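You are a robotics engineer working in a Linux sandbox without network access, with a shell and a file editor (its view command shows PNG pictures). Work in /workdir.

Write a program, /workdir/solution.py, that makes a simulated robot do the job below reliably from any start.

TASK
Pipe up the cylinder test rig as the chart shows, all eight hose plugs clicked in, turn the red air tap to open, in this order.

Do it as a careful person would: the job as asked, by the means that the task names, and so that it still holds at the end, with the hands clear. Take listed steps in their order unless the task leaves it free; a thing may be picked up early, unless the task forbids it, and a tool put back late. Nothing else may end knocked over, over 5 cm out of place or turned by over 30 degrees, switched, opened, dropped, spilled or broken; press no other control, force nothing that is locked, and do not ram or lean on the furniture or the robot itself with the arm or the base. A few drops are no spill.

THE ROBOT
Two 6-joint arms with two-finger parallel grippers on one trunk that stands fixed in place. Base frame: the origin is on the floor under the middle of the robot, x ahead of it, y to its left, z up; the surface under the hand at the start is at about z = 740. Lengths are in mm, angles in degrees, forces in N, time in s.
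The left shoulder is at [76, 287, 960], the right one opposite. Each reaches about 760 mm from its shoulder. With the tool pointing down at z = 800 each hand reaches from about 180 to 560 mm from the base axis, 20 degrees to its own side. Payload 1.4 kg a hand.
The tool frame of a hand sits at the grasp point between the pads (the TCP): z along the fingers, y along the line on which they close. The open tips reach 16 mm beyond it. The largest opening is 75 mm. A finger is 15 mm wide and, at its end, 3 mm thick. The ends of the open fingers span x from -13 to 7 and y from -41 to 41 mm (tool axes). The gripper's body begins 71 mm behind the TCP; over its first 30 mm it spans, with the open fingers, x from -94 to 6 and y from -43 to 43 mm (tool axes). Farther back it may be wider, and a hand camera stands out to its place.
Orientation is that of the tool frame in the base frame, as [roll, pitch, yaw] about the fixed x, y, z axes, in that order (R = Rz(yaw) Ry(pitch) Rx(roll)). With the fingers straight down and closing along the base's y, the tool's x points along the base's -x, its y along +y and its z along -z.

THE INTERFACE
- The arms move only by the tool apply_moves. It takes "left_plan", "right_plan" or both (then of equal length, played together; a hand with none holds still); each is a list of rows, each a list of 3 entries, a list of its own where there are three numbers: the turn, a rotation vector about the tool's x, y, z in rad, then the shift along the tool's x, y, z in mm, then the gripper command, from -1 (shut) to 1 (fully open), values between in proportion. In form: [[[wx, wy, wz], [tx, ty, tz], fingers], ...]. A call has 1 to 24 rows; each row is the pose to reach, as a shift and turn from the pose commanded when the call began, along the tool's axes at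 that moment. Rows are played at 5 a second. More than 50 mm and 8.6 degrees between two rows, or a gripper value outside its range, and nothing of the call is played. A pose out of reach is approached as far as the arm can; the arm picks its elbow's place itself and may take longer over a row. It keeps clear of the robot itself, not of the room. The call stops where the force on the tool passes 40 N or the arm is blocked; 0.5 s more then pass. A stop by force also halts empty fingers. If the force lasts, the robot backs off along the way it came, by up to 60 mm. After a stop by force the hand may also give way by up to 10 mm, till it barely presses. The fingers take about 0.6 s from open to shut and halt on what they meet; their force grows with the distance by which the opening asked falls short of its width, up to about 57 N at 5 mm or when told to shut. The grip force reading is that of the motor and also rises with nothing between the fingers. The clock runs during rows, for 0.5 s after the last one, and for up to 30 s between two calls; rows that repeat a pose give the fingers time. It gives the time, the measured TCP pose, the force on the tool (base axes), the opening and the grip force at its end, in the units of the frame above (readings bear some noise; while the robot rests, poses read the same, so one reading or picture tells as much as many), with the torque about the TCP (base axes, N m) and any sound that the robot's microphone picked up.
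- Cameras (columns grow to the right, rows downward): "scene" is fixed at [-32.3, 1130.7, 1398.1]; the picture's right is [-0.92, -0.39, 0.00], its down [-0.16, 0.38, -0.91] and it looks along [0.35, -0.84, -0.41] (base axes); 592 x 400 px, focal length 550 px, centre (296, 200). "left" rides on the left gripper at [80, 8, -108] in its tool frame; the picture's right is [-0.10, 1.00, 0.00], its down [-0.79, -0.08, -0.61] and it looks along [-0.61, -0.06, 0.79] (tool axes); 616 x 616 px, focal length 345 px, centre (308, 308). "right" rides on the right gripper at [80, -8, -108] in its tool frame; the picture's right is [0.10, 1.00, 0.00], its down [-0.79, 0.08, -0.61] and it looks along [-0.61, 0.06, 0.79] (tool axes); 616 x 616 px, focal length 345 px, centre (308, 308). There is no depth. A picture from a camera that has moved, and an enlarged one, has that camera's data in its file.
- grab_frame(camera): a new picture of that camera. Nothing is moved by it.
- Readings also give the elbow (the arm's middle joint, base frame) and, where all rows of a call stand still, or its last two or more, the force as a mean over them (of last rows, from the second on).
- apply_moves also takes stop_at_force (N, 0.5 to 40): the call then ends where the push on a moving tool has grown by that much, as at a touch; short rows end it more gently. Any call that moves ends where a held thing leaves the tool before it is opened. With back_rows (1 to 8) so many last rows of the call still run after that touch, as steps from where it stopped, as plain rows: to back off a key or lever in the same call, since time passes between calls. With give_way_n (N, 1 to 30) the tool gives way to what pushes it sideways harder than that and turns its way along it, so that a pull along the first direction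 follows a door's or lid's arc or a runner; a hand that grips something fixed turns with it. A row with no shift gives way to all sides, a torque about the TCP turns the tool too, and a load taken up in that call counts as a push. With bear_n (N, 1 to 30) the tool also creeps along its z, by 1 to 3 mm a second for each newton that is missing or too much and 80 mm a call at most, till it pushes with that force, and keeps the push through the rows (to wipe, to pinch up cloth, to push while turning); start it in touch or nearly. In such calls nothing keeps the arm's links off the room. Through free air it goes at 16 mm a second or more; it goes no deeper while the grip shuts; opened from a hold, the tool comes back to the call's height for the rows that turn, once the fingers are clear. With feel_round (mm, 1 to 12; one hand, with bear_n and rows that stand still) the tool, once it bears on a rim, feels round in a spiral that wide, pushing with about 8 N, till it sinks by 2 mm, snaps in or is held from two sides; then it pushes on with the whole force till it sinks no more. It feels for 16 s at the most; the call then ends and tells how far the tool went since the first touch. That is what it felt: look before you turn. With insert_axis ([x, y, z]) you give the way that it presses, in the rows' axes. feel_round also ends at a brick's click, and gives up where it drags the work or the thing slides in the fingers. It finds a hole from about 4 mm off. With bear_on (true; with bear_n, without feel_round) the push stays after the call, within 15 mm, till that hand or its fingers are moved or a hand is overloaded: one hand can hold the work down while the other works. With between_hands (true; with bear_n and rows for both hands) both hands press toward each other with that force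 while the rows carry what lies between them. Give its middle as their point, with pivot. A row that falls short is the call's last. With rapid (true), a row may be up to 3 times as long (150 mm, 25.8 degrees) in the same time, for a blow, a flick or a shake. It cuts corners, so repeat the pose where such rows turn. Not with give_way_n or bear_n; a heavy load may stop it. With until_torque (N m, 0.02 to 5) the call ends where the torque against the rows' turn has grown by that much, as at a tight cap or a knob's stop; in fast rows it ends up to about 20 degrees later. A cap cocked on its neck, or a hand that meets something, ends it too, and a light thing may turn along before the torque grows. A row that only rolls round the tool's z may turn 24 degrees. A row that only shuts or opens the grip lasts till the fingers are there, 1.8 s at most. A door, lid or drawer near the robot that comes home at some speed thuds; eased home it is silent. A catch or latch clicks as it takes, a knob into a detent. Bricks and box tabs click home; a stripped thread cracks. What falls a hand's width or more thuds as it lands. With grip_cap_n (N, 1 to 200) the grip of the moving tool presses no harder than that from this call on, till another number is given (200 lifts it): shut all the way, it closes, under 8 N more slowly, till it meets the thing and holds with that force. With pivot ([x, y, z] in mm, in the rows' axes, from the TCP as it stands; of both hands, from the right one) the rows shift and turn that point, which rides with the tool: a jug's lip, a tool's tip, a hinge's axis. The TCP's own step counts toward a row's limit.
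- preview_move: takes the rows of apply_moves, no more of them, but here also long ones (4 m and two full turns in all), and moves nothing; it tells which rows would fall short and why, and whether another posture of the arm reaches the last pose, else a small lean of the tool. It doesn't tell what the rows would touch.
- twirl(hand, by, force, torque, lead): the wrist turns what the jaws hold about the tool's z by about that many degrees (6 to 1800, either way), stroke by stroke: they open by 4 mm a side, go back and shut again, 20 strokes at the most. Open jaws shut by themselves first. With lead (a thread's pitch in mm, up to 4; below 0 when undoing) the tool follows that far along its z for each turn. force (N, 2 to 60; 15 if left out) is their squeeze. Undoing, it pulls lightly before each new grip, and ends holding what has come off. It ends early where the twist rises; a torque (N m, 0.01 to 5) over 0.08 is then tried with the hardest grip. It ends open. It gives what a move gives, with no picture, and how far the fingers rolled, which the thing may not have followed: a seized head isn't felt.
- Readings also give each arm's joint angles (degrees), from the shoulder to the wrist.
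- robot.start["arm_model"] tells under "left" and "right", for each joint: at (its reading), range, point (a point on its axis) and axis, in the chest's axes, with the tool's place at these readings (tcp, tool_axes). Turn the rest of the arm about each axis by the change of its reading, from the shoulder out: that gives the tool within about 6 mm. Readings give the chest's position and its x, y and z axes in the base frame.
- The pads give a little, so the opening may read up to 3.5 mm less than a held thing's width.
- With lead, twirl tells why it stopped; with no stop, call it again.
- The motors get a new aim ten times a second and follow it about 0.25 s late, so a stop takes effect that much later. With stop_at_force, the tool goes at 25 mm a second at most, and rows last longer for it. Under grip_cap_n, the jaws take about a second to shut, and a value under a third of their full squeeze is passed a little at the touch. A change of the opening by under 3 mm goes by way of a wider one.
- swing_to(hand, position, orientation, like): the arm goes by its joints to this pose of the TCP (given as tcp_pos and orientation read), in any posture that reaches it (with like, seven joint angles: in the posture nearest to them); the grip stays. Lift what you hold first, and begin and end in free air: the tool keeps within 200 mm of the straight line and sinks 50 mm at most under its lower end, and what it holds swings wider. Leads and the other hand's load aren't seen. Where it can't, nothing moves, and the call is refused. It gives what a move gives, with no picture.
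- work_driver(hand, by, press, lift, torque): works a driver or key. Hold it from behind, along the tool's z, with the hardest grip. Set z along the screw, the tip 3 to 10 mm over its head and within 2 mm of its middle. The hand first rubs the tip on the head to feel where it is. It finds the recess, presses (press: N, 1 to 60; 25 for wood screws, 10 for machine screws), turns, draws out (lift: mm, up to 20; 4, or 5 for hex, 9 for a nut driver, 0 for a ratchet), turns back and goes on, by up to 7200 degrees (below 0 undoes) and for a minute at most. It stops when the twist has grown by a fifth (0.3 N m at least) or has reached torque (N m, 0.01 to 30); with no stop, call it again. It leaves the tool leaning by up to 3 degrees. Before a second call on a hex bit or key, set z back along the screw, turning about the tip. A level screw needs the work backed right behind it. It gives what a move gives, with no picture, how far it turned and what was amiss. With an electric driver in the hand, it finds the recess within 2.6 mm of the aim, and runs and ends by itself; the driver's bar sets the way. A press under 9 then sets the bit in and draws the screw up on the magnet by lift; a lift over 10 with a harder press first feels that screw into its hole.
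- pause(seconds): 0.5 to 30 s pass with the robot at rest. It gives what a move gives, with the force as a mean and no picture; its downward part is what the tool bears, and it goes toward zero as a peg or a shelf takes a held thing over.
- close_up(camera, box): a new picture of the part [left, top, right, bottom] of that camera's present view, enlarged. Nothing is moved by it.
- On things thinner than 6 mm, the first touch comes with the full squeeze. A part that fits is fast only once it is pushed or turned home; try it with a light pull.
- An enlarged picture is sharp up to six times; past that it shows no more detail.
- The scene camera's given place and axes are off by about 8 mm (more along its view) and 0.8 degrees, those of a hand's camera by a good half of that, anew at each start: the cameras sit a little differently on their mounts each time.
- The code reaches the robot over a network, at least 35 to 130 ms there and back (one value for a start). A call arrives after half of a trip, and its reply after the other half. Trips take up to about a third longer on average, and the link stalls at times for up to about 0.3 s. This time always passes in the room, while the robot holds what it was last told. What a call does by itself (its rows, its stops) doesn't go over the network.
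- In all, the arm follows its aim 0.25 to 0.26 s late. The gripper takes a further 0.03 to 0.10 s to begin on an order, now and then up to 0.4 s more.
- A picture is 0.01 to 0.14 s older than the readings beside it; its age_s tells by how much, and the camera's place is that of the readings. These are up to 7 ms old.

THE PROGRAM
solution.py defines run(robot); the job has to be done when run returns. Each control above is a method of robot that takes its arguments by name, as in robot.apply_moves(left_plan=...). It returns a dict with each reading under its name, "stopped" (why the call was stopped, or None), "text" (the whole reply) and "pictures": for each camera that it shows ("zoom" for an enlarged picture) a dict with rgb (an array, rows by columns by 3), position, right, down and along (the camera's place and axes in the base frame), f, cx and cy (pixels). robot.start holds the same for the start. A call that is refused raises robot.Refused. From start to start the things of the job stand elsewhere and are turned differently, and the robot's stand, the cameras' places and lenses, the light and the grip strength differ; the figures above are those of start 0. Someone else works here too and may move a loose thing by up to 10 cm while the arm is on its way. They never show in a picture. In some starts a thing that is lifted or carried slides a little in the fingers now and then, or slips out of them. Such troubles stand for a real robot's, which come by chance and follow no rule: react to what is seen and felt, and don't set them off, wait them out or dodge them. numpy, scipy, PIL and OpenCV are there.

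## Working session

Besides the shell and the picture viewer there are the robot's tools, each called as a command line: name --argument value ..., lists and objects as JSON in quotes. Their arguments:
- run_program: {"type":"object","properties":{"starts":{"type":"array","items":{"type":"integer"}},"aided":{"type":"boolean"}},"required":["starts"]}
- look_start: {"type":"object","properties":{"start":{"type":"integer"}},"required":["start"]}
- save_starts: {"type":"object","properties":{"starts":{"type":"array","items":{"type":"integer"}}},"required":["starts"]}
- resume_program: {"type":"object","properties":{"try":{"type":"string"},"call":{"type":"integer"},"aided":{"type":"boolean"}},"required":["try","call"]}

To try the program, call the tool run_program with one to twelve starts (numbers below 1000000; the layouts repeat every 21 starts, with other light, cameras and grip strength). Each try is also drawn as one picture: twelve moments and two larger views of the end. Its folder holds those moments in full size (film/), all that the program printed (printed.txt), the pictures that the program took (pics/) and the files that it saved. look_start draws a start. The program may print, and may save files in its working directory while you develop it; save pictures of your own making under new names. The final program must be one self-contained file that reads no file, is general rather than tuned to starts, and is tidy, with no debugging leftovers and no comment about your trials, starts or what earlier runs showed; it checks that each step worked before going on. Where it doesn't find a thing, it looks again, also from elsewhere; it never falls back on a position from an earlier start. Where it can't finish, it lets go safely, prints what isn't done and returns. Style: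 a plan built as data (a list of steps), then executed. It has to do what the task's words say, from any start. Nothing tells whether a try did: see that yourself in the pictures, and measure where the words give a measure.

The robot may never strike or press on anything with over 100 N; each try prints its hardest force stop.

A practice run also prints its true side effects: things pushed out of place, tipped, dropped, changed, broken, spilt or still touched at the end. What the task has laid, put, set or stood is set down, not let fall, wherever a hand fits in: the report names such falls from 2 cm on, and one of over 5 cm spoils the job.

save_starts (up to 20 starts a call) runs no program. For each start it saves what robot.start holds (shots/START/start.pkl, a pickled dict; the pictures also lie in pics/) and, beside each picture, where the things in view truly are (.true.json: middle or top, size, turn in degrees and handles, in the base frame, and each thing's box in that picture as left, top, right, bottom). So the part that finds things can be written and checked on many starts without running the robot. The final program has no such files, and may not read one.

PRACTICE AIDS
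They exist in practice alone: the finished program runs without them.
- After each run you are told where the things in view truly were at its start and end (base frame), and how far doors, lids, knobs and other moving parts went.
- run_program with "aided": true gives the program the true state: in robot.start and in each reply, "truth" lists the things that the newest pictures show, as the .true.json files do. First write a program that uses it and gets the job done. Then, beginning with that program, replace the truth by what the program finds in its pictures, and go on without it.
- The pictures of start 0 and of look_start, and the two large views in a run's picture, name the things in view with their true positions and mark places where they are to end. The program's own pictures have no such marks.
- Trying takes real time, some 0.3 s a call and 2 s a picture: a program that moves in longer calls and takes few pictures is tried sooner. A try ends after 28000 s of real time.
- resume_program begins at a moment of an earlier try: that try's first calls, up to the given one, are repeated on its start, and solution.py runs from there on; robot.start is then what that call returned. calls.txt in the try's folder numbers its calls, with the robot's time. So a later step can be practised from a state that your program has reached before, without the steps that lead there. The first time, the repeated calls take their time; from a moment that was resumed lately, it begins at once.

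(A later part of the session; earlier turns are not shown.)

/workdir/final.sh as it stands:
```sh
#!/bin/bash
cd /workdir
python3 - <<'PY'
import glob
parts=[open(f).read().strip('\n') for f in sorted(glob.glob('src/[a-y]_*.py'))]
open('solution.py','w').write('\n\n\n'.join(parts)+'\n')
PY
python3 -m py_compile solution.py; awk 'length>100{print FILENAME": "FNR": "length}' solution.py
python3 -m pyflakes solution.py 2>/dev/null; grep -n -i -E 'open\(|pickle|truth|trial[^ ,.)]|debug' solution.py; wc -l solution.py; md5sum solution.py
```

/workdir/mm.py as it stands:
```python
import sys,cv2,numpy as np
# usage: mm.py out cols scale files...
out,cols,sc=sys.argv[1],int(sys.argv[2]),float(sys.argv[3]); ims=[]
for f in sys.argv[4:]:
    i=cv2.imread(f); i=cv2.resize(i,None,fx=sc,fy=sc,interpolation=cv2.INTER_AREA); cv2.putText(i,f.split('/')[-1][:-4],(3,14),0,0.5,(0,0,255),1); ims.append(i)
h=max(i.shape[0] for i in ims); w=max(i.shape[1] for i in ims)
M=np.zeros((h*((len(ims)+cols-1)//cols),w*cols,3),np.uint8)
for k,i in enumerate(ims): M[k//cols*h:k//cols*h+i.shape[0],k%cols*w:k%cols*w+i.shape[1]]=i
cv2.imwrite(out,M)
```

run_program --starts '[105,107,110,118,114,121]' --aided true

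```text
start 105: the program ran to its end; ended at 934 s after 640 calls; force stops 0; side effects: none; picture: runs/048_start105/film.png
truly, at the start (base frame, mm): yellow air hose middle [432.0, 359.0, 744.0]; yellow hose plug middle [346.0, 400.0, 748.0], turned 81.0 degrees; yellow hose plug middle [337.0, 347.0, 748.0], turned 81.0 degrees; blue air hose middle [396.0, 261.0, 744.0]; blue hose plug middle [305.0, 291.0, 748.0], turned 88.0 degrees; blue hose plug middle [303.0, 237.0, 748.0], turned 88.0 degrees; yellow air hose middle [396.0, -195.0, 744.0]; yellow hose plug middle [318.0, -139.0, 748.0], turned 71.0 degrees; yellow hose plug middle [300.0, -190.0, 748.0], turned 71.0 degrees; blue air hose middle [554.0, -289.0, 744.0]; blue hose plug middle [477.0, -233.0, 748.0], turned 71.0 degrees; blue hose plug middle [459.0, -284.0, 748.0], turned 70.0 degrees; red air tap middle [516.0, -55.0, 796.0], turned to 0.0 degrees (shut 0.0, open -90.0); valve bonnet middle [331.0, -422.0, 767.0], turned 90.0 degrees; valve bonnet middle [394.0, -420.0, 767.0], turned 85.0 degrees
truly, at the end (base frame, mm): yellow air hose middle [489.0, 125.0, 895.0]; yellow hose plug middle [519.0, 170.0, 806.0], turned 27.0 degrees; yellow hose plug middle [444.0, 85.0, 806.0], turned 131.0 degrees; blue air hose middle [488.0, 148.0, 895.0]; blue hose plug middle [444.0, 175.0, 806.0], turned 27.0 degrees; blue hose plug middle [518.0, 120.0, 807.0], turned 94.0 degrees; yellow air hose middle [444.0, 57.0, 893.0]; yellow hose plug middle [370.0, 35.0, 807.0], turned 146.0 degrees; yellow hose plug middle [518.0, 70.0, 807.0], turned 159.0 degrees; blue air hose middle [444.0, -13.0, 891.0]; blue hose plug middle [370.0, -55.0, 807.0], turned 159.0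 degrees; blue hose plug middle [518.0, 19.0, 807.0], turned -177.0 degrees; red air tap middle [519.0, -52.0, 796.0], turned to -90.0 degrees (shut 0.0, open -90.0); valve bonnet middle [331.0, -422.0, 767.0], turned 90.0 degrees; valve bonnet middle [394.0, -420.0, 767.0], turned 85.0 degrees; valve body middle [330.0, -487.0, 764.0], turned -83.0 degrees
truly, parts that move: red air tap turns from 0 (shut) to -90 (open) degrees: 0 at the start, -90 to 0 on the way, -90 at the end
blue hose into 2: the blue plug has turned in the fingers
yellow hose into B: the yellow plug doesn't sit well in the fingers
The rig is piped up and the tap is open.

start 107: the program ran to its end; ended at 817 s after 616 calls; force stops 0; side effects: none; picture: runs/048_start107/film.png
truly, at the start (base frame, mm): yellow air hose middle [380.0, 282.0, 744.0]; yellow hose plug middle [287.0, 306.0, 748.0], turned 92.0 degrees; yellow hose plug middle [289.0, 252.0, 748.0], turned 92.0 degrees; blue air hose middle [334.0, 180.0, 744.0]; blue hose plug middle [240.0, 195.0, 748.0], turned 97.0 degrees; blue hose plug middle [247.0, 141.0, 748.0], turned 97.0 degrees; yellow air hose middle [374.0, -263.0, 744.0]; yellow hose plug middle [284.0, -232.0, 748.0], turned 88.0 degrees; yellow hose plug middle [281.0, -286.0, 748.0], turned 87.0 degrees; blue air hose middle [482.0, -416.0, 744.0]; blue hose plug middle [410.0, -353.0, 748.0], turned 65.0 degrees; blue hose plug middle [387.0, -401.0, 748.0], turned 64.0 degrees; red air tap middle [466.0, -155.0, 796.0], turned to 0.0 degrees (shut 0.0, open -90.0); blue t-shirt middle [218.0, 553.0, 766.0], its own corners (two of the hem, then the upper outer ends) [[329.0, 500.0, 742.0], [207.0, 477.0, 742.0], [311.0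, 623.0, 751.0], [305.0, 425.0, 741.0]], the middle of its top edge [117.0, 519.0, 743.0], 17% lying open; folded green t-shirt middle [527.0, 541.0, 769.0], turned -89.0 degrees; piping chart middle [624.0, -40.0, 873.0], turned -91.0 degrees
truly, at the end (base frame, mm): yellow air hose middle [440.0, 24.0, 896.0]; yellow hose plug middle [469.0, 70.0, 806.0], turned 26.0 degrees; yellow hose plug middle [394.0, -15.0, 806.0], turned 127.0 degrees; blue air hose middle [439.0, 47.0, 895.0]; blue hose plug middle [395.0, 75.0, 807.0], turned 29.0 degrees; blue hose plug middle [469.0, 20.0, 806.0], turned 96.0 degrees; yellow air hose middle [396.0, -41.0, 892.0]; yellow hose plug middle [320.0, -64.0, 807.0], turned 148.0 degrees; yellow hose plug middle [469.0, -30.0, 806.0], turned 161.0 degrees; blue air hose middle [392.0, -108.0, 891.0]; blue hose plug middle [320.0, -154.0, 807.0], turned 162.0 degrees; blue hose plug middle [468.0, -80.0, 807.0], turned -162.0 degrees; red air tap middle [469.0, -152.0, 796.0], turned to -90.0 degrees (shut 0.0, open -90.0); valve bonnet middle [281.0, -522.0, 767.0], turned 90.0 degrees; valve bonnet middle [344.0, -519.0, 767.0], turned 85.0 degrees; valve bonnet middle [404.0, -522.0, 767.0], turned 92.0 degrees
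truly, parts that move: red air tap turns from 0 (shut) to -90 (open) degrees: 0 at the start, -90 to 0 on the way, -90 at the end
The rig is piped up and the tap is open.

start 110: the program ran to its end; ended at 1049 s after 584 calls; force stops 0; side effects: none; picture: runs/048_start110/film.png
truly, at the start (base frame, mm): yellow air hose middle [451.0, 242.0, 744.0]; yellow hose plug middle [357.0, 260.0, 748.0], turned 96.0 degrees; yellow hose plug middle [362.0, 206.0, 748.0], turned 95.0 degrees; blue air hose middle [457.0, 115.0, 744.0]; blue hose plug middle [365.0, 139.0, 748.0], turned 92.0 degrees; blue hose plug middle [367.0, 85.0, 748.0], turned 92.0 degrees; yellow air hose middle [500.0, -334.0, 744.0]; yellow hose plug middle [424.0, -275.0, 748.0], turned 69.0 degrees; yellow hose plug middle [405.0, -325.0, 748.0], turned 68.0 degrees; blue air hose middle [521.0, -436.0, 744.0]; blue hose plug middle [431.0, -405.0, 748.0], turned 87.0 degrees; blue hose plug middle [428.0, -459.0, 748.0], turned 87.0 degrees; red air tap middle [566.0, -205.0, 796.0], turned to 0.0 degrees (shut 0.0, open -90.0); blue t-shirt middle [318.0, 503.0, 766.0], its own corners (two of the hem, then the upper outer ends) [[429.0, 450.0, 742.0], [307.0, 427.0, 742.0], [411.0, 573.0, 751.0], [405.0, 375.0, 741.0]], the middle of its top edge [217.0, 469.0, 743.0], 17% lying open
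truly, at the end (base frame, mm): yellow air hose middle [451.0, 242.0, 744.0]; yellow hose plug middle [357.0, 260.0, 748.0], turned 96.0 degrees; yellow hose plug middle [362.0, 206.0, 748.0], turned 95.0 degrees; blue air hose middle [457.0, 115.0, 744.0]; blue hose plug middle [365.0, 139.0, 748.0], turned 92.0 degrees; blue hose plug middle [367.0, 85.0, 748.0], turned 92.0 degrees; yellow air hose middle [500.0, -334.0, 744.0]; yellow hose plug middle [424.0, -275.0, 748.0], turned 69.0 degrees; yellow hose plug middle [405.0, -325.0, 748.0], turned 68.0 degrees; blue air hose middle [521.0, -436.0, 744.0]; blue hose plug middle [431.0, -405.0, 748.0], turned 87.0 degrees; blue hose plug middle [428.0, -459.0, 748.0], turned 87.0 degrees; red air tap middle [566.0, -205.0, 796.0], turned to 0.0 degrees (shut 0.0, open -90.0); blue t-shirt middle [318.0, 503.0, 766.0], its own corners (two of the hem, then the upper outer ends) [[429.0, 450.0, 742.0], [307.0, 427.0, 742.0], [411.0, 573.0, 751.0], [405.0, 375.0, 741.0]], the middle of its top edge [217.0, 469.0, 743.0], 17% lying open; valve bonnet middle [381.0, -572.0, 767.0], turned 90.0 degrees; valve bonnet middle [444.0, -569.0, 767.0], turned 85.0 degrees
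truly, parts that move: red air tap turns from 0 (shut) to -90 (open) degrees: 0 at the start, 0 to 0 on the way, 0 at the end
blue hose into A: no blue hose is to be found within reach
blue hose into A: no blue hose is to be found within reach
blue hose into A: no blue hose is to be found within reach
blue hose into A: no blue hose is to be found within reach
blue hose into A: no blue hose is to be found within reach
blue hose into A: no blue hose is to be found within reach
blue hose into A: no blue hose is to be found within reach
blue hose into A: no blue hose is to be found within reach
blue hose into A: no blue hose is to be found within reach
blue hose into A: no blue hose is to be found within reach
blue hose into A: no blue hose is to be found within reach
blue hose into A: no blue hose is to be found within reach
Not done: blue hose into A; blue hose into 2; yellow hose into B; yellow hose into 1; make room; find the rig; yellow hose into D; yellow hose into 3; blue hose into C; blue hose into 4; check the plugs; open the air tap; take the hand clear

start 118: the program crashed; ended at 1632 s after 829 calls; force stops 0; side effects: none; picture: runs/048_start118/film.png
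truly, at the start (base frame, mm): yellow air hose middle [427.0, 269.0, 744.0]; yellow hose plug middle [333.0, 284.0, 748.0], turned 97.0 degrees; yellow hose plug middle [340.0, 231.0, 748.0], turned 97.0 degrees; blue air hose middle [503.0, 150.0, 744.0]; blue hose plug middle [419.0, 193.0, 748.0], turned 77.0 degrees; blue hose plug middle [407.0, 141.0, 748.0], turned 77.0 degrees; yellow air hose middle [434.0, -285.0, 744.0]; yellow hose plug middle [353.0, -234.0, 748.0], turned 74.0 degrees; yellow hose plug middle [338.0, -286.0, 748.0], turned 74.0 degrees; blue air hose middle [502.0, -393.0, 744.0]; blue hose plug middle [416.0, -351.0, 748.0], turned 80.0 degrees; blue hose plug middle [407.0, -404.0, 748.0], turned 80.0 degrees; red air tap middle [516.0, -155.0, 796.0], turned to 0.0 degrees (shut 0.0, open -90.0); blue t-shirt middle [268.0, 553.0, 766.0], its own corners (two of the hem, then the upper outer ends) [[379.0, 500.0, 742.0], [257.0, 477.0, 742.0], [361.0, 623.0, 751.0], [355.0, 425.0, 741.0]], the middle of its top edge [167.0, 519.0, 743.0], 17% lying open; valve bonnet middle [331.0, -522.0, 767.0], turned 90.0 degrees; valve bonnet middle [394.0, -519.0, 767.0], turned 85.0 degrees
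truly, at the end (base frame, mm): yellow air hose middle [482.0, 36.0, 895.0]; yellow hose plug middle [519.0, 70.0, 806.0], turned 27.0 degrees; yellow hose plug middle [444.0, -15.0, 806.0], turned 127.0 degrees; blue air hose middle [493.0, 42.0, 891.0]; blue hose plug middle [444.0, 75.0, 806.0], turned 27.0 degrees; blue hose plug middle [519.0, 20.0, 806.0], turned 96.0 degrees; yellow air hose middle [502.0, -74.0, 793.0]; yellow hose plug middle [414.0, -69.0, 762.0], turned 104.0 degrees; yellow hose plug middle [420.0, -104.0, 761.0], turned 97.0 degrees; blue air hose middle [405.0, -330.0, 744.0]; blue hose plug middle [305.0, -299.0, 748.0], turned 90.0 degrees; blue hose plug middle [329.0, -398.0, 748.0], turned 111.0 degrees; red air tap middle [516.0, -155.0, 796.0], turned to 0.0 degrees (shut 0.0, open -90.0); blue t-shirt middle [268.0, 553.0, 766.0], its own corners (two of the hem, then the upper outer ends) [[379.0, 500.0, 742.0], [257.0, 477.0, 742.0], [361.0, 623.0, 751.0], [355.0, 425.0, 741.0]], the middle of its top edge [167.0, 519.0, 743.0], 17% lying open; valve bonnet middle [331.0, -522.0, 767.0], turned 90.0 degrees; valve bonnet middle [394.0, -519.0, 767.0], turned 85.0 degrees
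truly, parts that move: red air tap turns from 0 (shut) to -90 (open) degrees: 0 at the start, 0 to 0 on the way, 0 at the end
blue hose into A: the blue plug has slipped out of the fingers
yellow hose into D: the yellow plug has slipped out of the fingers
yellow hose into D: stopped in row 7 (right hand): the held thing left the tool; the commanded pose is now the measured one
Traceback (most recent call last):
  File "solution.py", line 1869, in run
    try: _run(robot)
         ~~~~^^^^^^^
  File "solution.py", line 1748, in run
    if not carry_out(hands[side], name, action, details):
           ~~~~~~~~~^^^^^^^^^^^^^^^^^^^^^^^^^^^^^^^^^^^^
  File "solution.py", line 1861, in carry_out
    log('STEP',name,h.side,f'#{h.robot.n} t{h.robot.t:.0f}'); snapshot(h.robot); r=_co(h,name,action,details)
                                                                                   ~~~^^^^^^^^^^^^^^^^^^^^^^^
  File "solution.py", line 1735, in carry_out
    action(hand, attempt, *details)
    ~~~~~~^^^^^^^^^^^^^^^^^^^^^^^^^
  File "solution.py", line 1580, in first_plug
    other = fetch_hose(hand, attempt, hose)
  File "solution.py", line 1546, in fetch_hose
    mine, other = survey(hand, hose.colour)
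                  ~~~~~~^^^^^^^^^^^^^^^^^^^
  File "solution.py", line 1803, in g
    r=f(*a,**k)
  File "solution.py", line 1269, in survey
    views.append(hand.look())
                 ~~~~~~~~~^^
  File "solution.py", line 1909, in look
    if h.robot.n>820: raise RuntimeError('too long')
                      ^^^^^^^^^^^^^^^^^^^^^^^^^^^^^^
RuntimeError: too long

start 114: the program crashed; ended at 1489 s after 823 calls; force stops 0; side effects: none; picture: runs/048_start114/film.png
truly, at the start (base frame, mm): yellow air hose middle [478.0, 391.0, 744.0]; yellow hose plug middle [385.0, 411.0, 748.0], turned 94.0 degrees; yellow hose plug middle [389.0, 357.0, 748.0], turned 94.0 degrees; blue air hose middle [344.0, 246.0, 744.0]; blue hose plug middle [265.0, 292.0, 748.0], turned 70.0 degrees; blue hose plug middle [247.0, 242.0, 748.0], turned 70.0 degrees; yellow air hose middle [349.0, -121.0, 744.0]; yellow hose plug middle [250.0, -119.0, 748.0], turned 116.0 degrees; yellow hose plug middle [273.0, -167.0, 748.0], turned 116.0 degrees; blue air hose middle [379.0, -280.0, 744.0]; blue hose plug middle [293.0, -239.0, 748.0], turned 81.0 degrees; blue hose plug middle [284.0, -292.0, 748.0], turned 81.0 degrees; red air tap middle [466.0, -55.0, 796.0], turned to 0.0 degrees (shut 0.0, open -90.0); piping chart middle [641.0, 90.0, 873.0], turned -91.0 degrees; valve bonnet middle [281.0, -422.0, 767.0], turned 90.0 degrees; valve bonnet middle [344.0, -420.0, 767.0], turned 85.0 degrees
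truly, at the end (base frame, mm): yellow air hose middle [383.0, 168.0, 792.0]; yellow hose plug middle [369.0, 86.0, 757.0], turned 91.0 degrees; yellow hose plug middle [427.0, 91.0, 764.0], turned 109.0 degrees; blue air hose middle [462.0, 152.0, 874.0]; blue hose plug middle [395.0, 175.0, 807.0], turned 27.0 degrees; blue hose plug middle [469.0, 120.0, 806.0], turned 52.0 degrees; yellow air hose middle [435.0, 118.0, 894.0]; yellow hose plug middle [469.0, 170.0, 807.0], turned 23.0 degrees; yellow hose plug middle [394.0, 85.0, 806.0], turned 130.0 degrees; blue air hose middle [379.0, -280.0, 744.0]; blue hose plug middle [293.0, -239.0, 748.0], turned 81.0 degrees; blue hose plug middle [284.0, -292.0, 748.0], turned 81.0 degrees; red air tap middle [466.0, -55.0, 796.0], turned to 0.0 degrees (shut 0.0, open -90.0); piping chart middle [641.0, 90.0, 873.0], turned -91.0 degrees; blue t-shirt middle [218.0, 653.0, 766.0], its own corners (two of the hem, then the upper outer ends) [[329.0, 600.0, 742.0], [208.0, 577.0, 742.0], [311.0, 723.0, 751.0], [305.0, 525.0, 741.0]], the middle of its top edge [117.0, 619.0, 743.0], 17% lying open; valve bonnet middle [281.0, -422.0, 767.0], turned 90.0 degrees
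truly, parts that move: red air tap turns from 0 (shut) to -90 (open) degrees: 0 at the start, 0 to 0 on the way, 0 at the end
e into D: no yellow hose is to be found within reach
yellow hose into D: no yellow hose is to be found within reach
yellow hose into D: no yellow hose is to be found within reach
yellow hose into D: no yellow hose is to be found within reach
yellow hose into D: no yellow hose is to be found within reach
yellow hose into D: no yellow hose is to be found within reach
yellow hose into D: no yellow hose is to be found within reach
yellow hose into D: no yellow hose is to be found within reach
Traceback (most recent call last):
  File "solution.py", line 1869, in run
    try: _run(robot)
         ~~~~^^^^^^^
  File "solution.py", line 1748, in run
    if not carry_out(hands[side], name, action, details):
           ~~~~~~~~~^^^^^^^^^^^^^^^^^^^^^^^^^^^^^^^^^^^^
  File "solution.py", line 1861, in carry_out
    log('STEP',name,h.side,f'#{h.robot.n} t{h.robot.t:.0f}'); snapshot(h.robot); r=_co(h,name,action,details)
                                                                                   ~~~^^^^^^^^^^^^^^^^^^^^^^^
  File "solution.py", line 1735, in carry_out
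    action(hand, attempt, *details)
    ~~~~~~^^^^^^^^^^^^^^^^^^^^^^^^^
  File "solution.py", line 1580, in first_plug
    other = fetch_hose(hand, attempt, hose)
  File "solution.py", line 1549, in fetch_hose
    clear_rig(hand, hose.colour, mine, other)
    ~~~~~~~~~^^^^^^^^^^^^^^^^^^^^^^^^^^^^^^^^
  File "solution.py", line 1489, in clear_rig
    if not any(shift_by_plug(hand, plug, any_grips, mine, other)
           ~~~^^^^^^^^^^^^^^^^^^^^^^^^^^^^^^^^^^^^^^^^^^^^^^^^^^
  File "solution.py", line 1490, in <genexpr>
    for plug in pin_down(hand, [(on_rig, 330)], -40 * hand.sign)):
                ~~~~~~~~^^^^^^^^^^^^^^^^^^^^^^^^^^^^^^^^^^^^^^^^
  File "solution.py", line 1315, in pin_down
    view = look_from(hand, (seen + [priors[0][0]])[0].middle, yaw + turned, lean, 240)
  File "solution.py", line 1303, in look_from
    return hand.look()
           ~~~~~~~~~^^
  File "solution.py", line 1909, in look
    if h.robot.n>820: raise RuntimeError('too long')
                      ^^^^^^^^^^^^^^^^^^^^^^^^^^^^^^
RuntimeError: too long

start 121: the program ran to its end; ended at 1230 s after 659 calls; force stops 0; side effects: none; picture: runs/048_start121/film.png
truly, at the start (base frame, mm): yellow air hose middle [427.0, 312.0, 744.0]; yellow hose plug middle [334.0, 334.0, 748.0], turned 93.0 degrees; yellow hose plug middle [337.0, 280.0, 748.0], turned 93.0 degrees; blue air hose middle [565.0, 285.0, 744.0]; blue hose plug middle [471.0, 268.0, 748.0], turned 117.0 degrees; blue hose plug middle [496.0, 220.0, 748.0], turned 117.0 degrees; yellow air hose middle [528.0, -215.0, 744.0]; yellow hose plug middle [438.0, -182.0, 748.0], turned 86.0 degrees; yellow hose plug middle [434.0, -236.0, 748.0], turned 86.0 degrees; blue air hose middle [481.0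, -291.0, 744.0]; blue hose plug middle [386.0, -286.0, 748.0], turned 103.0 degrees; blue hose plug middle [398.0, -338.0, 748.0], turned 103.0 degrees; red air tap middle [566.0, -105.0, 796.0], turned to 0.0 degrees (shut 0.0, open -90.0)
truly, at the end (base frame, mm): yellow air hose middle [532.0, 84.0, 895.0]; yellow hose plug middle [569.0, 120.0, 806.0], turned 51.0 degrees; yellow hose plug middle [494.0, 35.0, 806.0], turned 131.0 degrees; blue air hose middle [545.0, 92.0, 891.0]; blue hose plug middle [494.0, 125.0, 806.0], turned 26.0 degrees; blue hose plug middle [569.0, 70.0, 806.0], turned 94.0 degrees; yellow air hose middle [495.0, 8.0, 893.0]; yellow hose plug middle [420.0, -15.0, 807.0], turned 149.0 degrees; yellow hose plug middle [569.0, 20.0, 806.0], turned 163.0 degrees; blue air hose middle [564.0, -98.0, 776.0]; blue hose plug middle [475.0, -52.0, 760.0], turned 82.0 degrees; blue hose plug middle [477.0, -151.0, 750.0], turned 103.0 degrees; red air tap middle [566.0, -105.0, 796.0], turned to 0.0 degrees (shut 0.0, open -90.0); valve bonnet middle [381.0, -472.0, 767.0], turned 90.0 degrees; valve bonnet middle [444.0, -470.0, 767.0], turned 85.0 degrees; valve body middle [380.0, -537.0, 764.0], turned -83.0 degrees
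truly, parts that move: red air tap turns from 0 (shut) to -90 (open) degrees: 0 at the start, 0 to 0 on the way, 0 at the end
yellow hose into 1: the yellow plug has slipped out of the fingers
blue hose into C: the blue plug has slipped out of the fingers
blue hose into C: the hose lies out of reach
blue hose into C: the hose lies out of reach
blue hose into C: the hose lies out of reach
blue hose into C: the hose lies out of reach
blue hose into C: the hose lies out of reach
blue hose into C: the hose lies out of reach
blue hose into C: the hose lies out of reach
blue hose into C: the hose lies out of reach
blue hose into C: the hose lies out of reach
blue hose into C: the hose lies out of reach
blue hose into C: the hose lies out of reach
Not done: blue hose into C; blue hose into 4; check the plugs; open the air tap; take the hand clear
```

```bash
cd /workdir; ./final.sh >/dev/null; grep -v -E 'heldfit|^  travel|settle|heard' runs/048_start110/log.txt | cut -c1-250 | head -24; python3 mm.py view/a.png 4 0.7 $(ls runs/048_start110/pics/*.png | sort -t/ -k4 -n | grep -v 000_ | sed -n '1p;6,12p')
```

```text
STEP make room right #0 t0
STEP find the rig left #1 t2
STEP blue hose into A left #18 t32
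 survey #36 open False covered False False [] other [array([-208.,  464.]), array([-202.,  410.])]
 by tube False #36 t69 [-271.8  425.4 1007.9][-3. 24. -1.] F[ 2. -0.  1.] op74.9
   loose #41 []
   loose #45 []
   loose #49 []
   loose #53 []
   loose #57 []
   loose #61 []
PRINT blue hose into A: no blue hose is to be found within reach
 let_go at #61 t105 [-186.4  246.7  821.3][-45.  55.  -0.] F[ 2. -3. -2.] op27.6 grip -0.28 missed []
 survey #81 open False covered False False [] other [array([-208.,  464.]), array([-203.,  410.])]
 by tube False #81 t149 [-272.5  422.9 1007.9][-3. 24. -0.] F[ 1. -0.  2.] op74.9
   loose #86 []
   loose #90 []
   loose #94 []
   loose #98 []
   loose #102 []
   loose #106 []
PRINT blue hose into A: no blue hose is to be found within reach
 let_go at #106 t186 [-186.5  246.3  822.9][-45.  55.   0.] F[ 2. -3. -1.] op27.3 grip -0.28 missed []
 survey #126 open False covered False False [] other [array([-206.,  464.]), array([-201.,  411.])]
```

View /workdir/view/a.png

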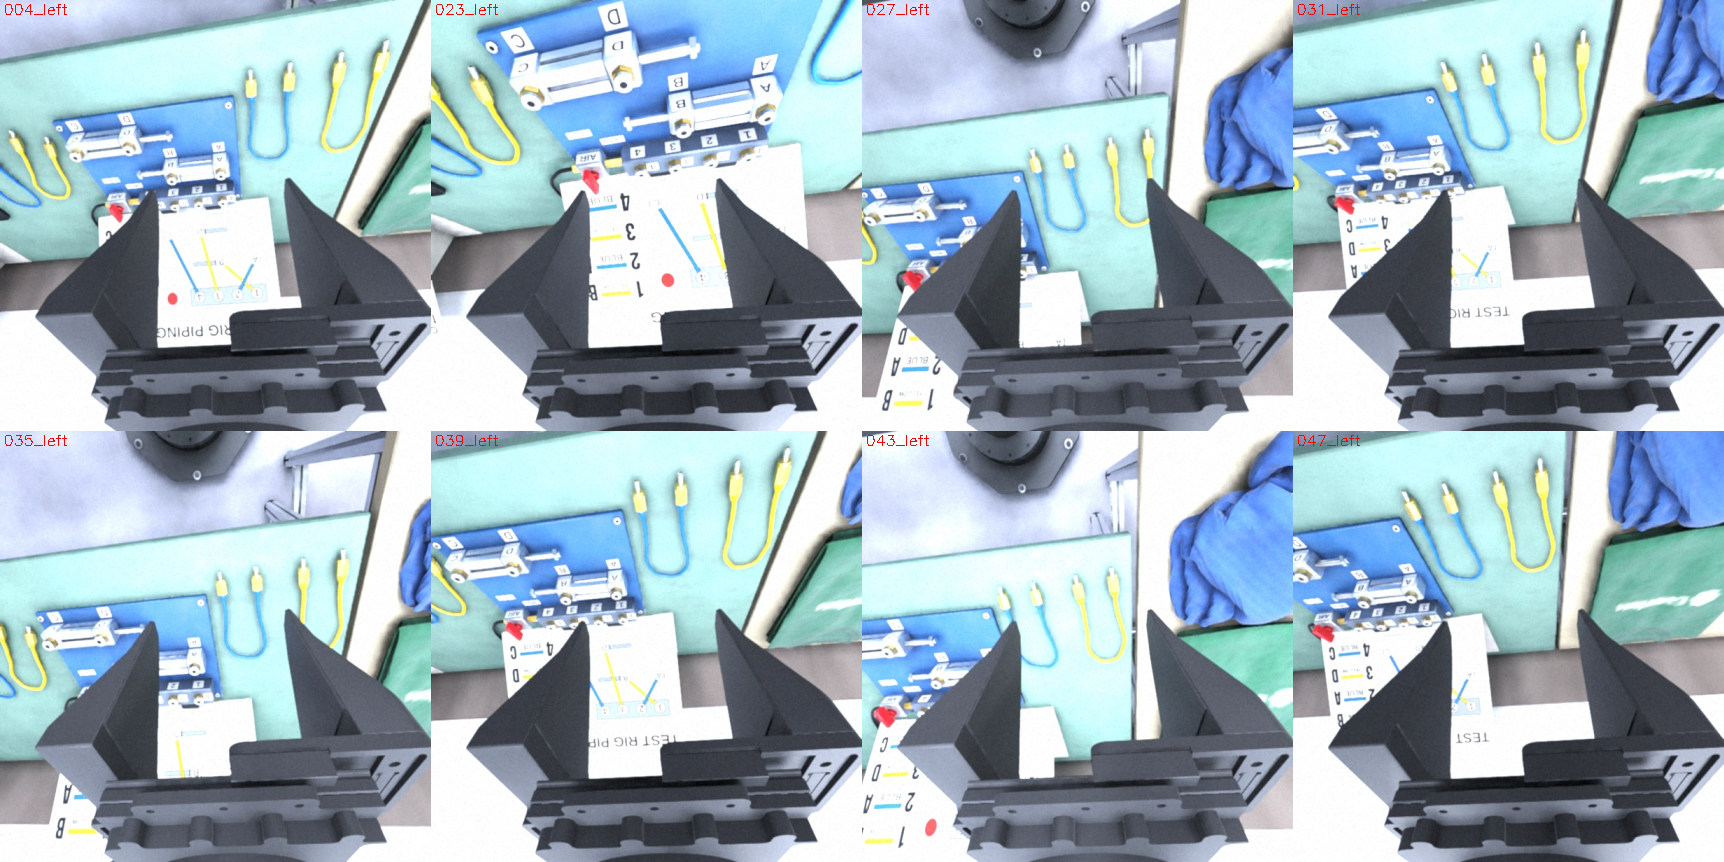

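```bash
cd /workdir; ls; cat src/c_plug.py
```

```text
__pycache__
crop.py
dev
final.sh
final_044.py
lg.sh
mk.sh
mm.py
mont.py
pic.py
pics
runs
shots
solution.py
src
src_017
src_020
src_023
src_031
src_038
src_039
src_043
start0
tr.py
view
# ---------------------------------------------------------------- plugs in a picture

def ramp(values, low, high):
    return np.clip((values - low) / (high - low), 0, 1).astype(np.float32)


def disc(radius):
    return cv2.getStructuringElement(cv2.MORPH_ELLIPSE, (2 * int(radius) + 1,) * 2)


def colour_maps(rgb, scale):
    """How much each pixel looks like brass, steel or a hose, at scale pixels per mm."""
    smooth = blur(rgb, max(0.6, 0.15 * scale))
    r, g, b = np.moveaxis(smooth, 2, 0)
    amber = 0.4 * r + 0.6 * g
    warmth = (amber - b) / (amber + b + 20)
    warm = ramp(warmth, 0.04, 0.15) * ramp(g / (r + 1), 0.45, 0.6)
    enclosed = cv2.morphologyEx(warm, cv2.MORPH_CLOSE, disc(min(4.5 * scale, 15)))
    warm = np.maximum(warm, enclosed * ramp(r, 170, 210))
    return {"warm": warm, "brass": warm * (1 - 0.9 * ramp(warmth, 0.44, 0.58) * ramp(r, 90, 140)),
            "yellow": warm * ramp(warmth, 0.3, 0.46), "blue": ramp(-warmth, 0.25, 0.38),
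            "steel": ramp(warmth, -0.25, -0.14) * ramp(r / (g + 1), 0.76, 0.9) * (1 - warm),
            "edges": np.dstack([12 * np.sqrt(smooth + 4), 100 * np.minimum(warmth, 0.3)])}


class Plug:
    """What is known of a plug: its hexagon's middle, its axis toward the hose, the doubt."""

    def __init__(self, colour, middle, axis, doubt, score=0.0):
        self.colour, self.middle, self.axis = colour, np.asarray(middle, float), axis
        self.doubt, self.score = doubt, score

    def at(self, s):
        return self.middle + np.multiply.outer(s, self.axis)

    def changed(self, by, doubt):
        return Plug(self.colour, self.middle + by[:3], unit(self.axis + by[3:6]), doubt, self.score)

    def loosened(self, shift, degrees):
        return self.changed(np.zeros(6), self.doubt + spread(shift, degrees))

    def carried(self, p, R):
        """The same plug in a frame in which its present frame has the pose p, R."""
        both = np.kron(np.eye(2), R)
        return Plug(self.colour, p + R @ self.middle, R @ self.axis,
                    both @ self.doubt @ both.T, self.score)


def spread(shift, degrees):
    return np.diag(np.r_[np.ones(3) * shift, np.ones(3) * np.radians(degrees)] ** 2)


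def grid(along, across, radius):
    return np.array([(s, w, max(radius ** 2 - w ** 2, 0) ** 0.5) for s in along for w in across])


# Patches on and around a plug (mm along, across, toward the eye), the map that they show or
# don't show, and their weight.
PATCHES = [
    (grid((-12.5, -7, -1, 3, 6.5), (-5.3, -2, 2, 5.3), 7), "brass", True, 4.0),
    (grid((-11, -5, 1, 7), (-10, 10), 0), "warm", False, 1.5),
    (grid((-18.5, -22), (-5.5, 0, 5.5), 7), "warm", False, 1.5),
    (grid((-19, -21, -23, -25), (-1, 1), 3), "steel", True, 0.7),
    (grid((17, 21), (-7.5, 7.5), 0), "warm", False, 0.7),
    (grid((12, 14.5), (-2.5, 0, 2.5), 5.5), "hose", True, 2.0),
    (grid((18, 21, 24, 27), (0,), 3), "hose", True, 0.8),
]


def likeness(maps, view, colour, states):
    """From 0 to 1: how much the picture looks like plugs in these states (middle, axis)."""
    middle, axis = states[:, :3], states[:, 3:]
    side = unit(np.cross(axis, view.t - middle) + 1e-9)
    uv = view.pixels(middle)[:, None]
    ways = view.pixels(middle[:, None] + np.stack([axis, side, np.cross(side, axis)], 1)) - uv
    beyond = ways.copy()
    beyond[:, 2] *= np.sign((axis * (view.t - middle)).sum(1, keepdims=True))
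    total = 0
    for points, name, wanted, weight in PATCHES:
        at = uv + points @ (ways if wanted else beyond)
        share = sample(maps[colour if name == "hose" else name], at).mean(1)
        total = total + weight * np.log(0.05 + 0.95 * (share if wanted else 1 - share))
    return np.exp(total / sum(patch[3] for patch in PATCHES))


def search_near(maps, view, prior, uv):
    """The plug that the prior allows and that best matches the picture near a pixel."""
    random = np.random.default_rng(0)
    firm, mean = np.linalg.inv(prior.doubt), np.r_[prior.middle, prior.axis]
    near = np.linalg.inv(prior.doubt[:3, :3] + 9 * np.eye(3))
    ray = view.ray(uv)
    reach = ray @ near @ (prior.middle - view.t) / (ray @ near @ ray)
    spot = view.t + reach * ray
    if reach < 60 or (spot - prior.middle) @ near @ (spot - prior.middle) > 16:
        return None
    place = np.linalg.inv(firm[:3, :3] + (np.eye(3) - 0.999 * np.outer(ray, ray)) / 4)
    axes = unit(random.multivariate_normal(prior.axis, 2 * prior.doubt[3:, 3:], 1200))
    slides = random.uniform(-7, 7, (1200, 1)) * (np.trace(prior.doubt[:3, :3]) > 40)
    start = place @ (firm[:3, :3] @ (prior.middle - spot)) + spot
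    states = np.c_[random.multivariate_normal(start, place, 1200) + slides * axes, axes]
    for _ in range(5):
        scores = likeness(maps, view, prior.colour, states)
        merit = scores - 0.004 * np.einsum("ni,ij,nj->n", states - mean, firm, states - mean)
        order = np.argsort(-merit)[:40]
        best = states[order][states[order, 3:] @ states[order[0], 3:] > 0.6]
        states = random.multivariate_normal(best.mean(0), 1.5 * np.cov(best.T, ddof=0)
                                            + spread(0.4, 2.5), 300)
        states[:, 3:] = unit(states[:, 3:])
    return Plug(prior.colour, best[:, :3].mean(0), unit(best[:, 3:].mean(0)), prior.doubt,
                scores[order[0]])


def outline(plug, eye, roll, gripped):
    """The visible edges of a plug: points on them, their directions, which are the hexagon's."""
    side = unit(np.cross(plug.axis, eye - plug.middle))
    axes = np.array([side, np.cross(side, plug.axis), plug.axis])
    bits = []
    for s, count in RIMS:
        radius = PROFILE[np.abs(PROFILE[:, 0] - s).argmin(), 1]
        bits += [(radius * np.cos(a), radius * np.sin(a), s, -np.sin(a), np.cos(a), 0, 0)
                 for a in (np.arange(count) + 0.5) * 2 * np.pi / count]
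    for s in FLANKS:
        radius, wider = np.interp([s, s + 0.1], *PROFILE.T)
        bits += [(sign * radius, 0, s, sign * (wider - radius), 0, 0.1, 0) for sign in (-1, 1)]
    corners = [HEX_R * np.array([np.cos(a), np.sin(a)]) for a in roll + np.arange(7) * np.pi / 3]
    for a, b in zip(corners, corners[1:]):
        bits += [(*a, s, 0, 0, 1, 1) for s in (-9.5, -8, -4, 0, 4, 7.5)]
        bits += [(*(a + part * (b - a)), s, *(b - a), 0, 1)
                 for part in (0.14, 0.38, 0.62, 0.86) for s in (HEX_FRONT, HEX_REAR)]
    bits = np.array(bits)
    X, sight = bits[:, :3], unit(axes @ (eye - plug.middle) - bits[:, :3])
    passed = X + sight * np.array([0.5, 1.2, 2.5, 4, 6, 9, 12])[:, None, None]
    solid = np.interp(passed[..., 2], *PROFILE.T, left=0, right=0)
    seen = (np.hypot(passed[..., 0], passed[..., 1]) > solid - 0.15).all(0)
    seen &= ~((bits[:, 6] > 0) & (bits[:, 5] > 0) & (X[:, 1] < -0.5))
    seen &= np.linalg.norm(np.cross(unit(bits[:, 3:6]), sight), axis=1) > 0.5
    if gripped:
        seen &= (X[:, 2] < -7) | (np.abs(X[:, 0]) < 5.6)
    return plug.middle + X[seen] @ axes, unit(bits[seen, 3:6]) @ axes, bits[seen, 6]


def fit_outline(maps, view, prior, plug, roll, gripped, reaches):
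    """Fits a plug's edges to a picture, beginning at plug; tells how well they then lie."""
    scale = view.f / view.depth(plug.middle)
    firm = np.diag([0.0] * 6 + [25.0])
    firm[:6, :6] = np.linalg.inv(prior.doubt)
    firm[3:6, 3:6] += 1e3 * np.outer(plug.axis, plug.axis)
    aim = prior.axis if prior.axis.any() else unit(np.linalg.solve(firm[3:6, 3:6], plug.axis))
    for reach in reaches:
        X, along, angular = outline(plug, view.t, roll, gripped)
        uv, normal = view.edge_normals(X, along, along)
        misses, strength = find_edges(maps["edges"], uv, normal, max(reach * scale, 1.5), 2,
                                      max(0.5, 0.1 * scale))
        found = (strength > 0) & view.shows(uv)
        slope = edge_slopes(view, X, normal)
        twist = np.cross(X - plug.middle, slope)
        J = np.c_[slope, np.cross(twist, plug.axis), -angular * (twist @ plug.axis)][found]
        tolerance = max(0.2 * reach * scale, 0.35)
        step, information = robust_step(J, misses[found], tolerance, 2 * tolerance, firm,
                                        np.r_[prior.middle - plug.middle, aim - plug.axis, 0])
        plug, roll = plug.changed(step, np.linalg.inv(information + firm)[:6, :6]), roll + step[6]
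    left_over = (misses[found] - J @ step) / (1.5 * tolerance)
    agreed = np.tanh(strength[found] / 8) / (1 + left_over ** 2)
    return agreed.sum() / len(X), plug, roll


def find_plugs(view, prior, distance, gripped=False):
    """The plugs in a view that agree with a prior, the likeliest first."""
    scale = view.f / distance
    maps = colour_maps(view.rgb, scale)
    solid = (blur(maps["brass"], 0.9 * scale) > 0.5).astype(np.uint8)
    radius = cv2.distanceTransform(solid, cv2.DIST_L2, 5)
    rough, plugs = [], []
    for _ in range(40):
        _, size, _, uv = cv2.minMaxLoc(radius)
        if size < 2.6 * scale:
            break
        cv2.circle(radius, uv, int(1.8 * size) + 1, 0, -1)
        rough.append(search_near(maps, view, prior, np.array(uv, float)))
    for plug in sorted(filter(None, rough), key=lambda p: -p.score):
        ray = unit(plug.middle - view.t)
        if plug.score < 0.55 or any(np.linalg.norm(np.cross(ray, other.middle - view.t)) < 11
                                    for other in plugs):
            continue
        toward = unit(ray - ray @ plug.axis * plug.axis)
        tilts = [by for by in (0, -0.18, 0.18, -0.4, 0.4, -0.7, 0.7)
                 if by ** 2 <= 4 * toward @ prior.doubt[3:, 3:] @ toward]
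        fits = [fit_outline(maps, view, prior, plug.changed(np.r_[0, 0, 0, by * toward], None),
                            roll, gripped, (2.5, 1.6, 1.0))
                for by in tilts for roll in np.radians([30, 10, 50])]
        fits = [fit_outline(maps, view, prior, *fit[1:], gripped, (1.2, 0.8, 0.6, 0.6))
                for fit in sorted(fits, key=lambda fit: -fit[0])[:3]]
        share, fitted, _ = max(fits, key=lambda fit: fit[0])
        alike = {colour: likeness(maps, view, colour, np.r_[fitted.middle, fitted.axis][None])[0]
                 for colour in COLOURS}
        if max(alike, key=alike.get) == prior.colour:
            fitted.score = plug.score * share ** 0.5
            plugs.append(fitted)
    return sorted(plugs, key=lambda p: -p.score)


def lying_plugs(view):
    """The plugs that lie on the table in a view."""
    anywhere = [-100, 100, TABLE_Z + 8], np.zeros(3), spread([300, 400, 2], [60, 60, 4])
    return [plug for colour in COLOURS
            for plug in find_plugs(view, Plug(colour, *anywhere), 1.1 * (view.t[2] - TABLE_Z))]


def beside_rig(X, side, nearest, farthest):
    """Whether places lie on the table to the left (1) or right (-1) of the rig's middle."""
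    x, y, _ = np.moveaxis(X - RIG_MIDDLE, -1, 0)
    return (np.abs(x + 20) < 200) & (nearest < side * y) & (side * y < farthest)


def open_table(view, side, plugs):
    """Where each pixel lies on the table, and those on one side of it where yellow is hose."""
    X = view.at_height(np.dstack(np.indices(view.rgb.shape[:2])[::-1]), TABLE_Z + 4)
    mask = beside_rig(X, side, 160, 410)
    for plug in plugs:
        if plug.colour == "blue":
            mask &= np.linalg.norm(X - plug.at(-3.0), axis=2) > 19
    return X, mask


def trace_tubes(view, side, plugs):
    """Places along the tube of each colour on one side of the table."""
    (X, table), maps = open_table(view, side, plugs), colour_maps(view.rgb, 1.0)
    return {name: X[table & (maps[name] > 0.1)][::4] for name in COLOURS}


def lower_tubes(view, side, plugs, scale):
    """The colours of the tubes that the other one cuts in two where they meet, in a close view."""
    (_, table), maps = open_table(view, side, plugs), colour_maps(view.rgb, scale)
    tubes = [cv2.morphologyEx(np.uint8(table & tube), cv2.MORPH_CLOSE, disc(1.7 * scale))
             for tube in (maps["blue"] > 0.05, maps["warm"] > 0.3)]
    meeting = cv2.dilate(tubes[0], disc(2.5 * scale)) & cv2.dilate(tubes[1], disc(2.5 * scale))
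    count, crossings = cv2.connectedComponents(cv2.dilate(meeting, disc(7 * scale)))
    lower = set()
    for (colour, tube), crossing in itertools.product(zip(COLOURS, tubes), range(1, count)):
        pieces = cv2.connectedComponents(tube * (crossings == crossing))[1]
        if (np.bincount(pieces.ravel())[1:] > 15 * scale ** 2).sum() > 1:
            lower.add(colour)
    return lower
```

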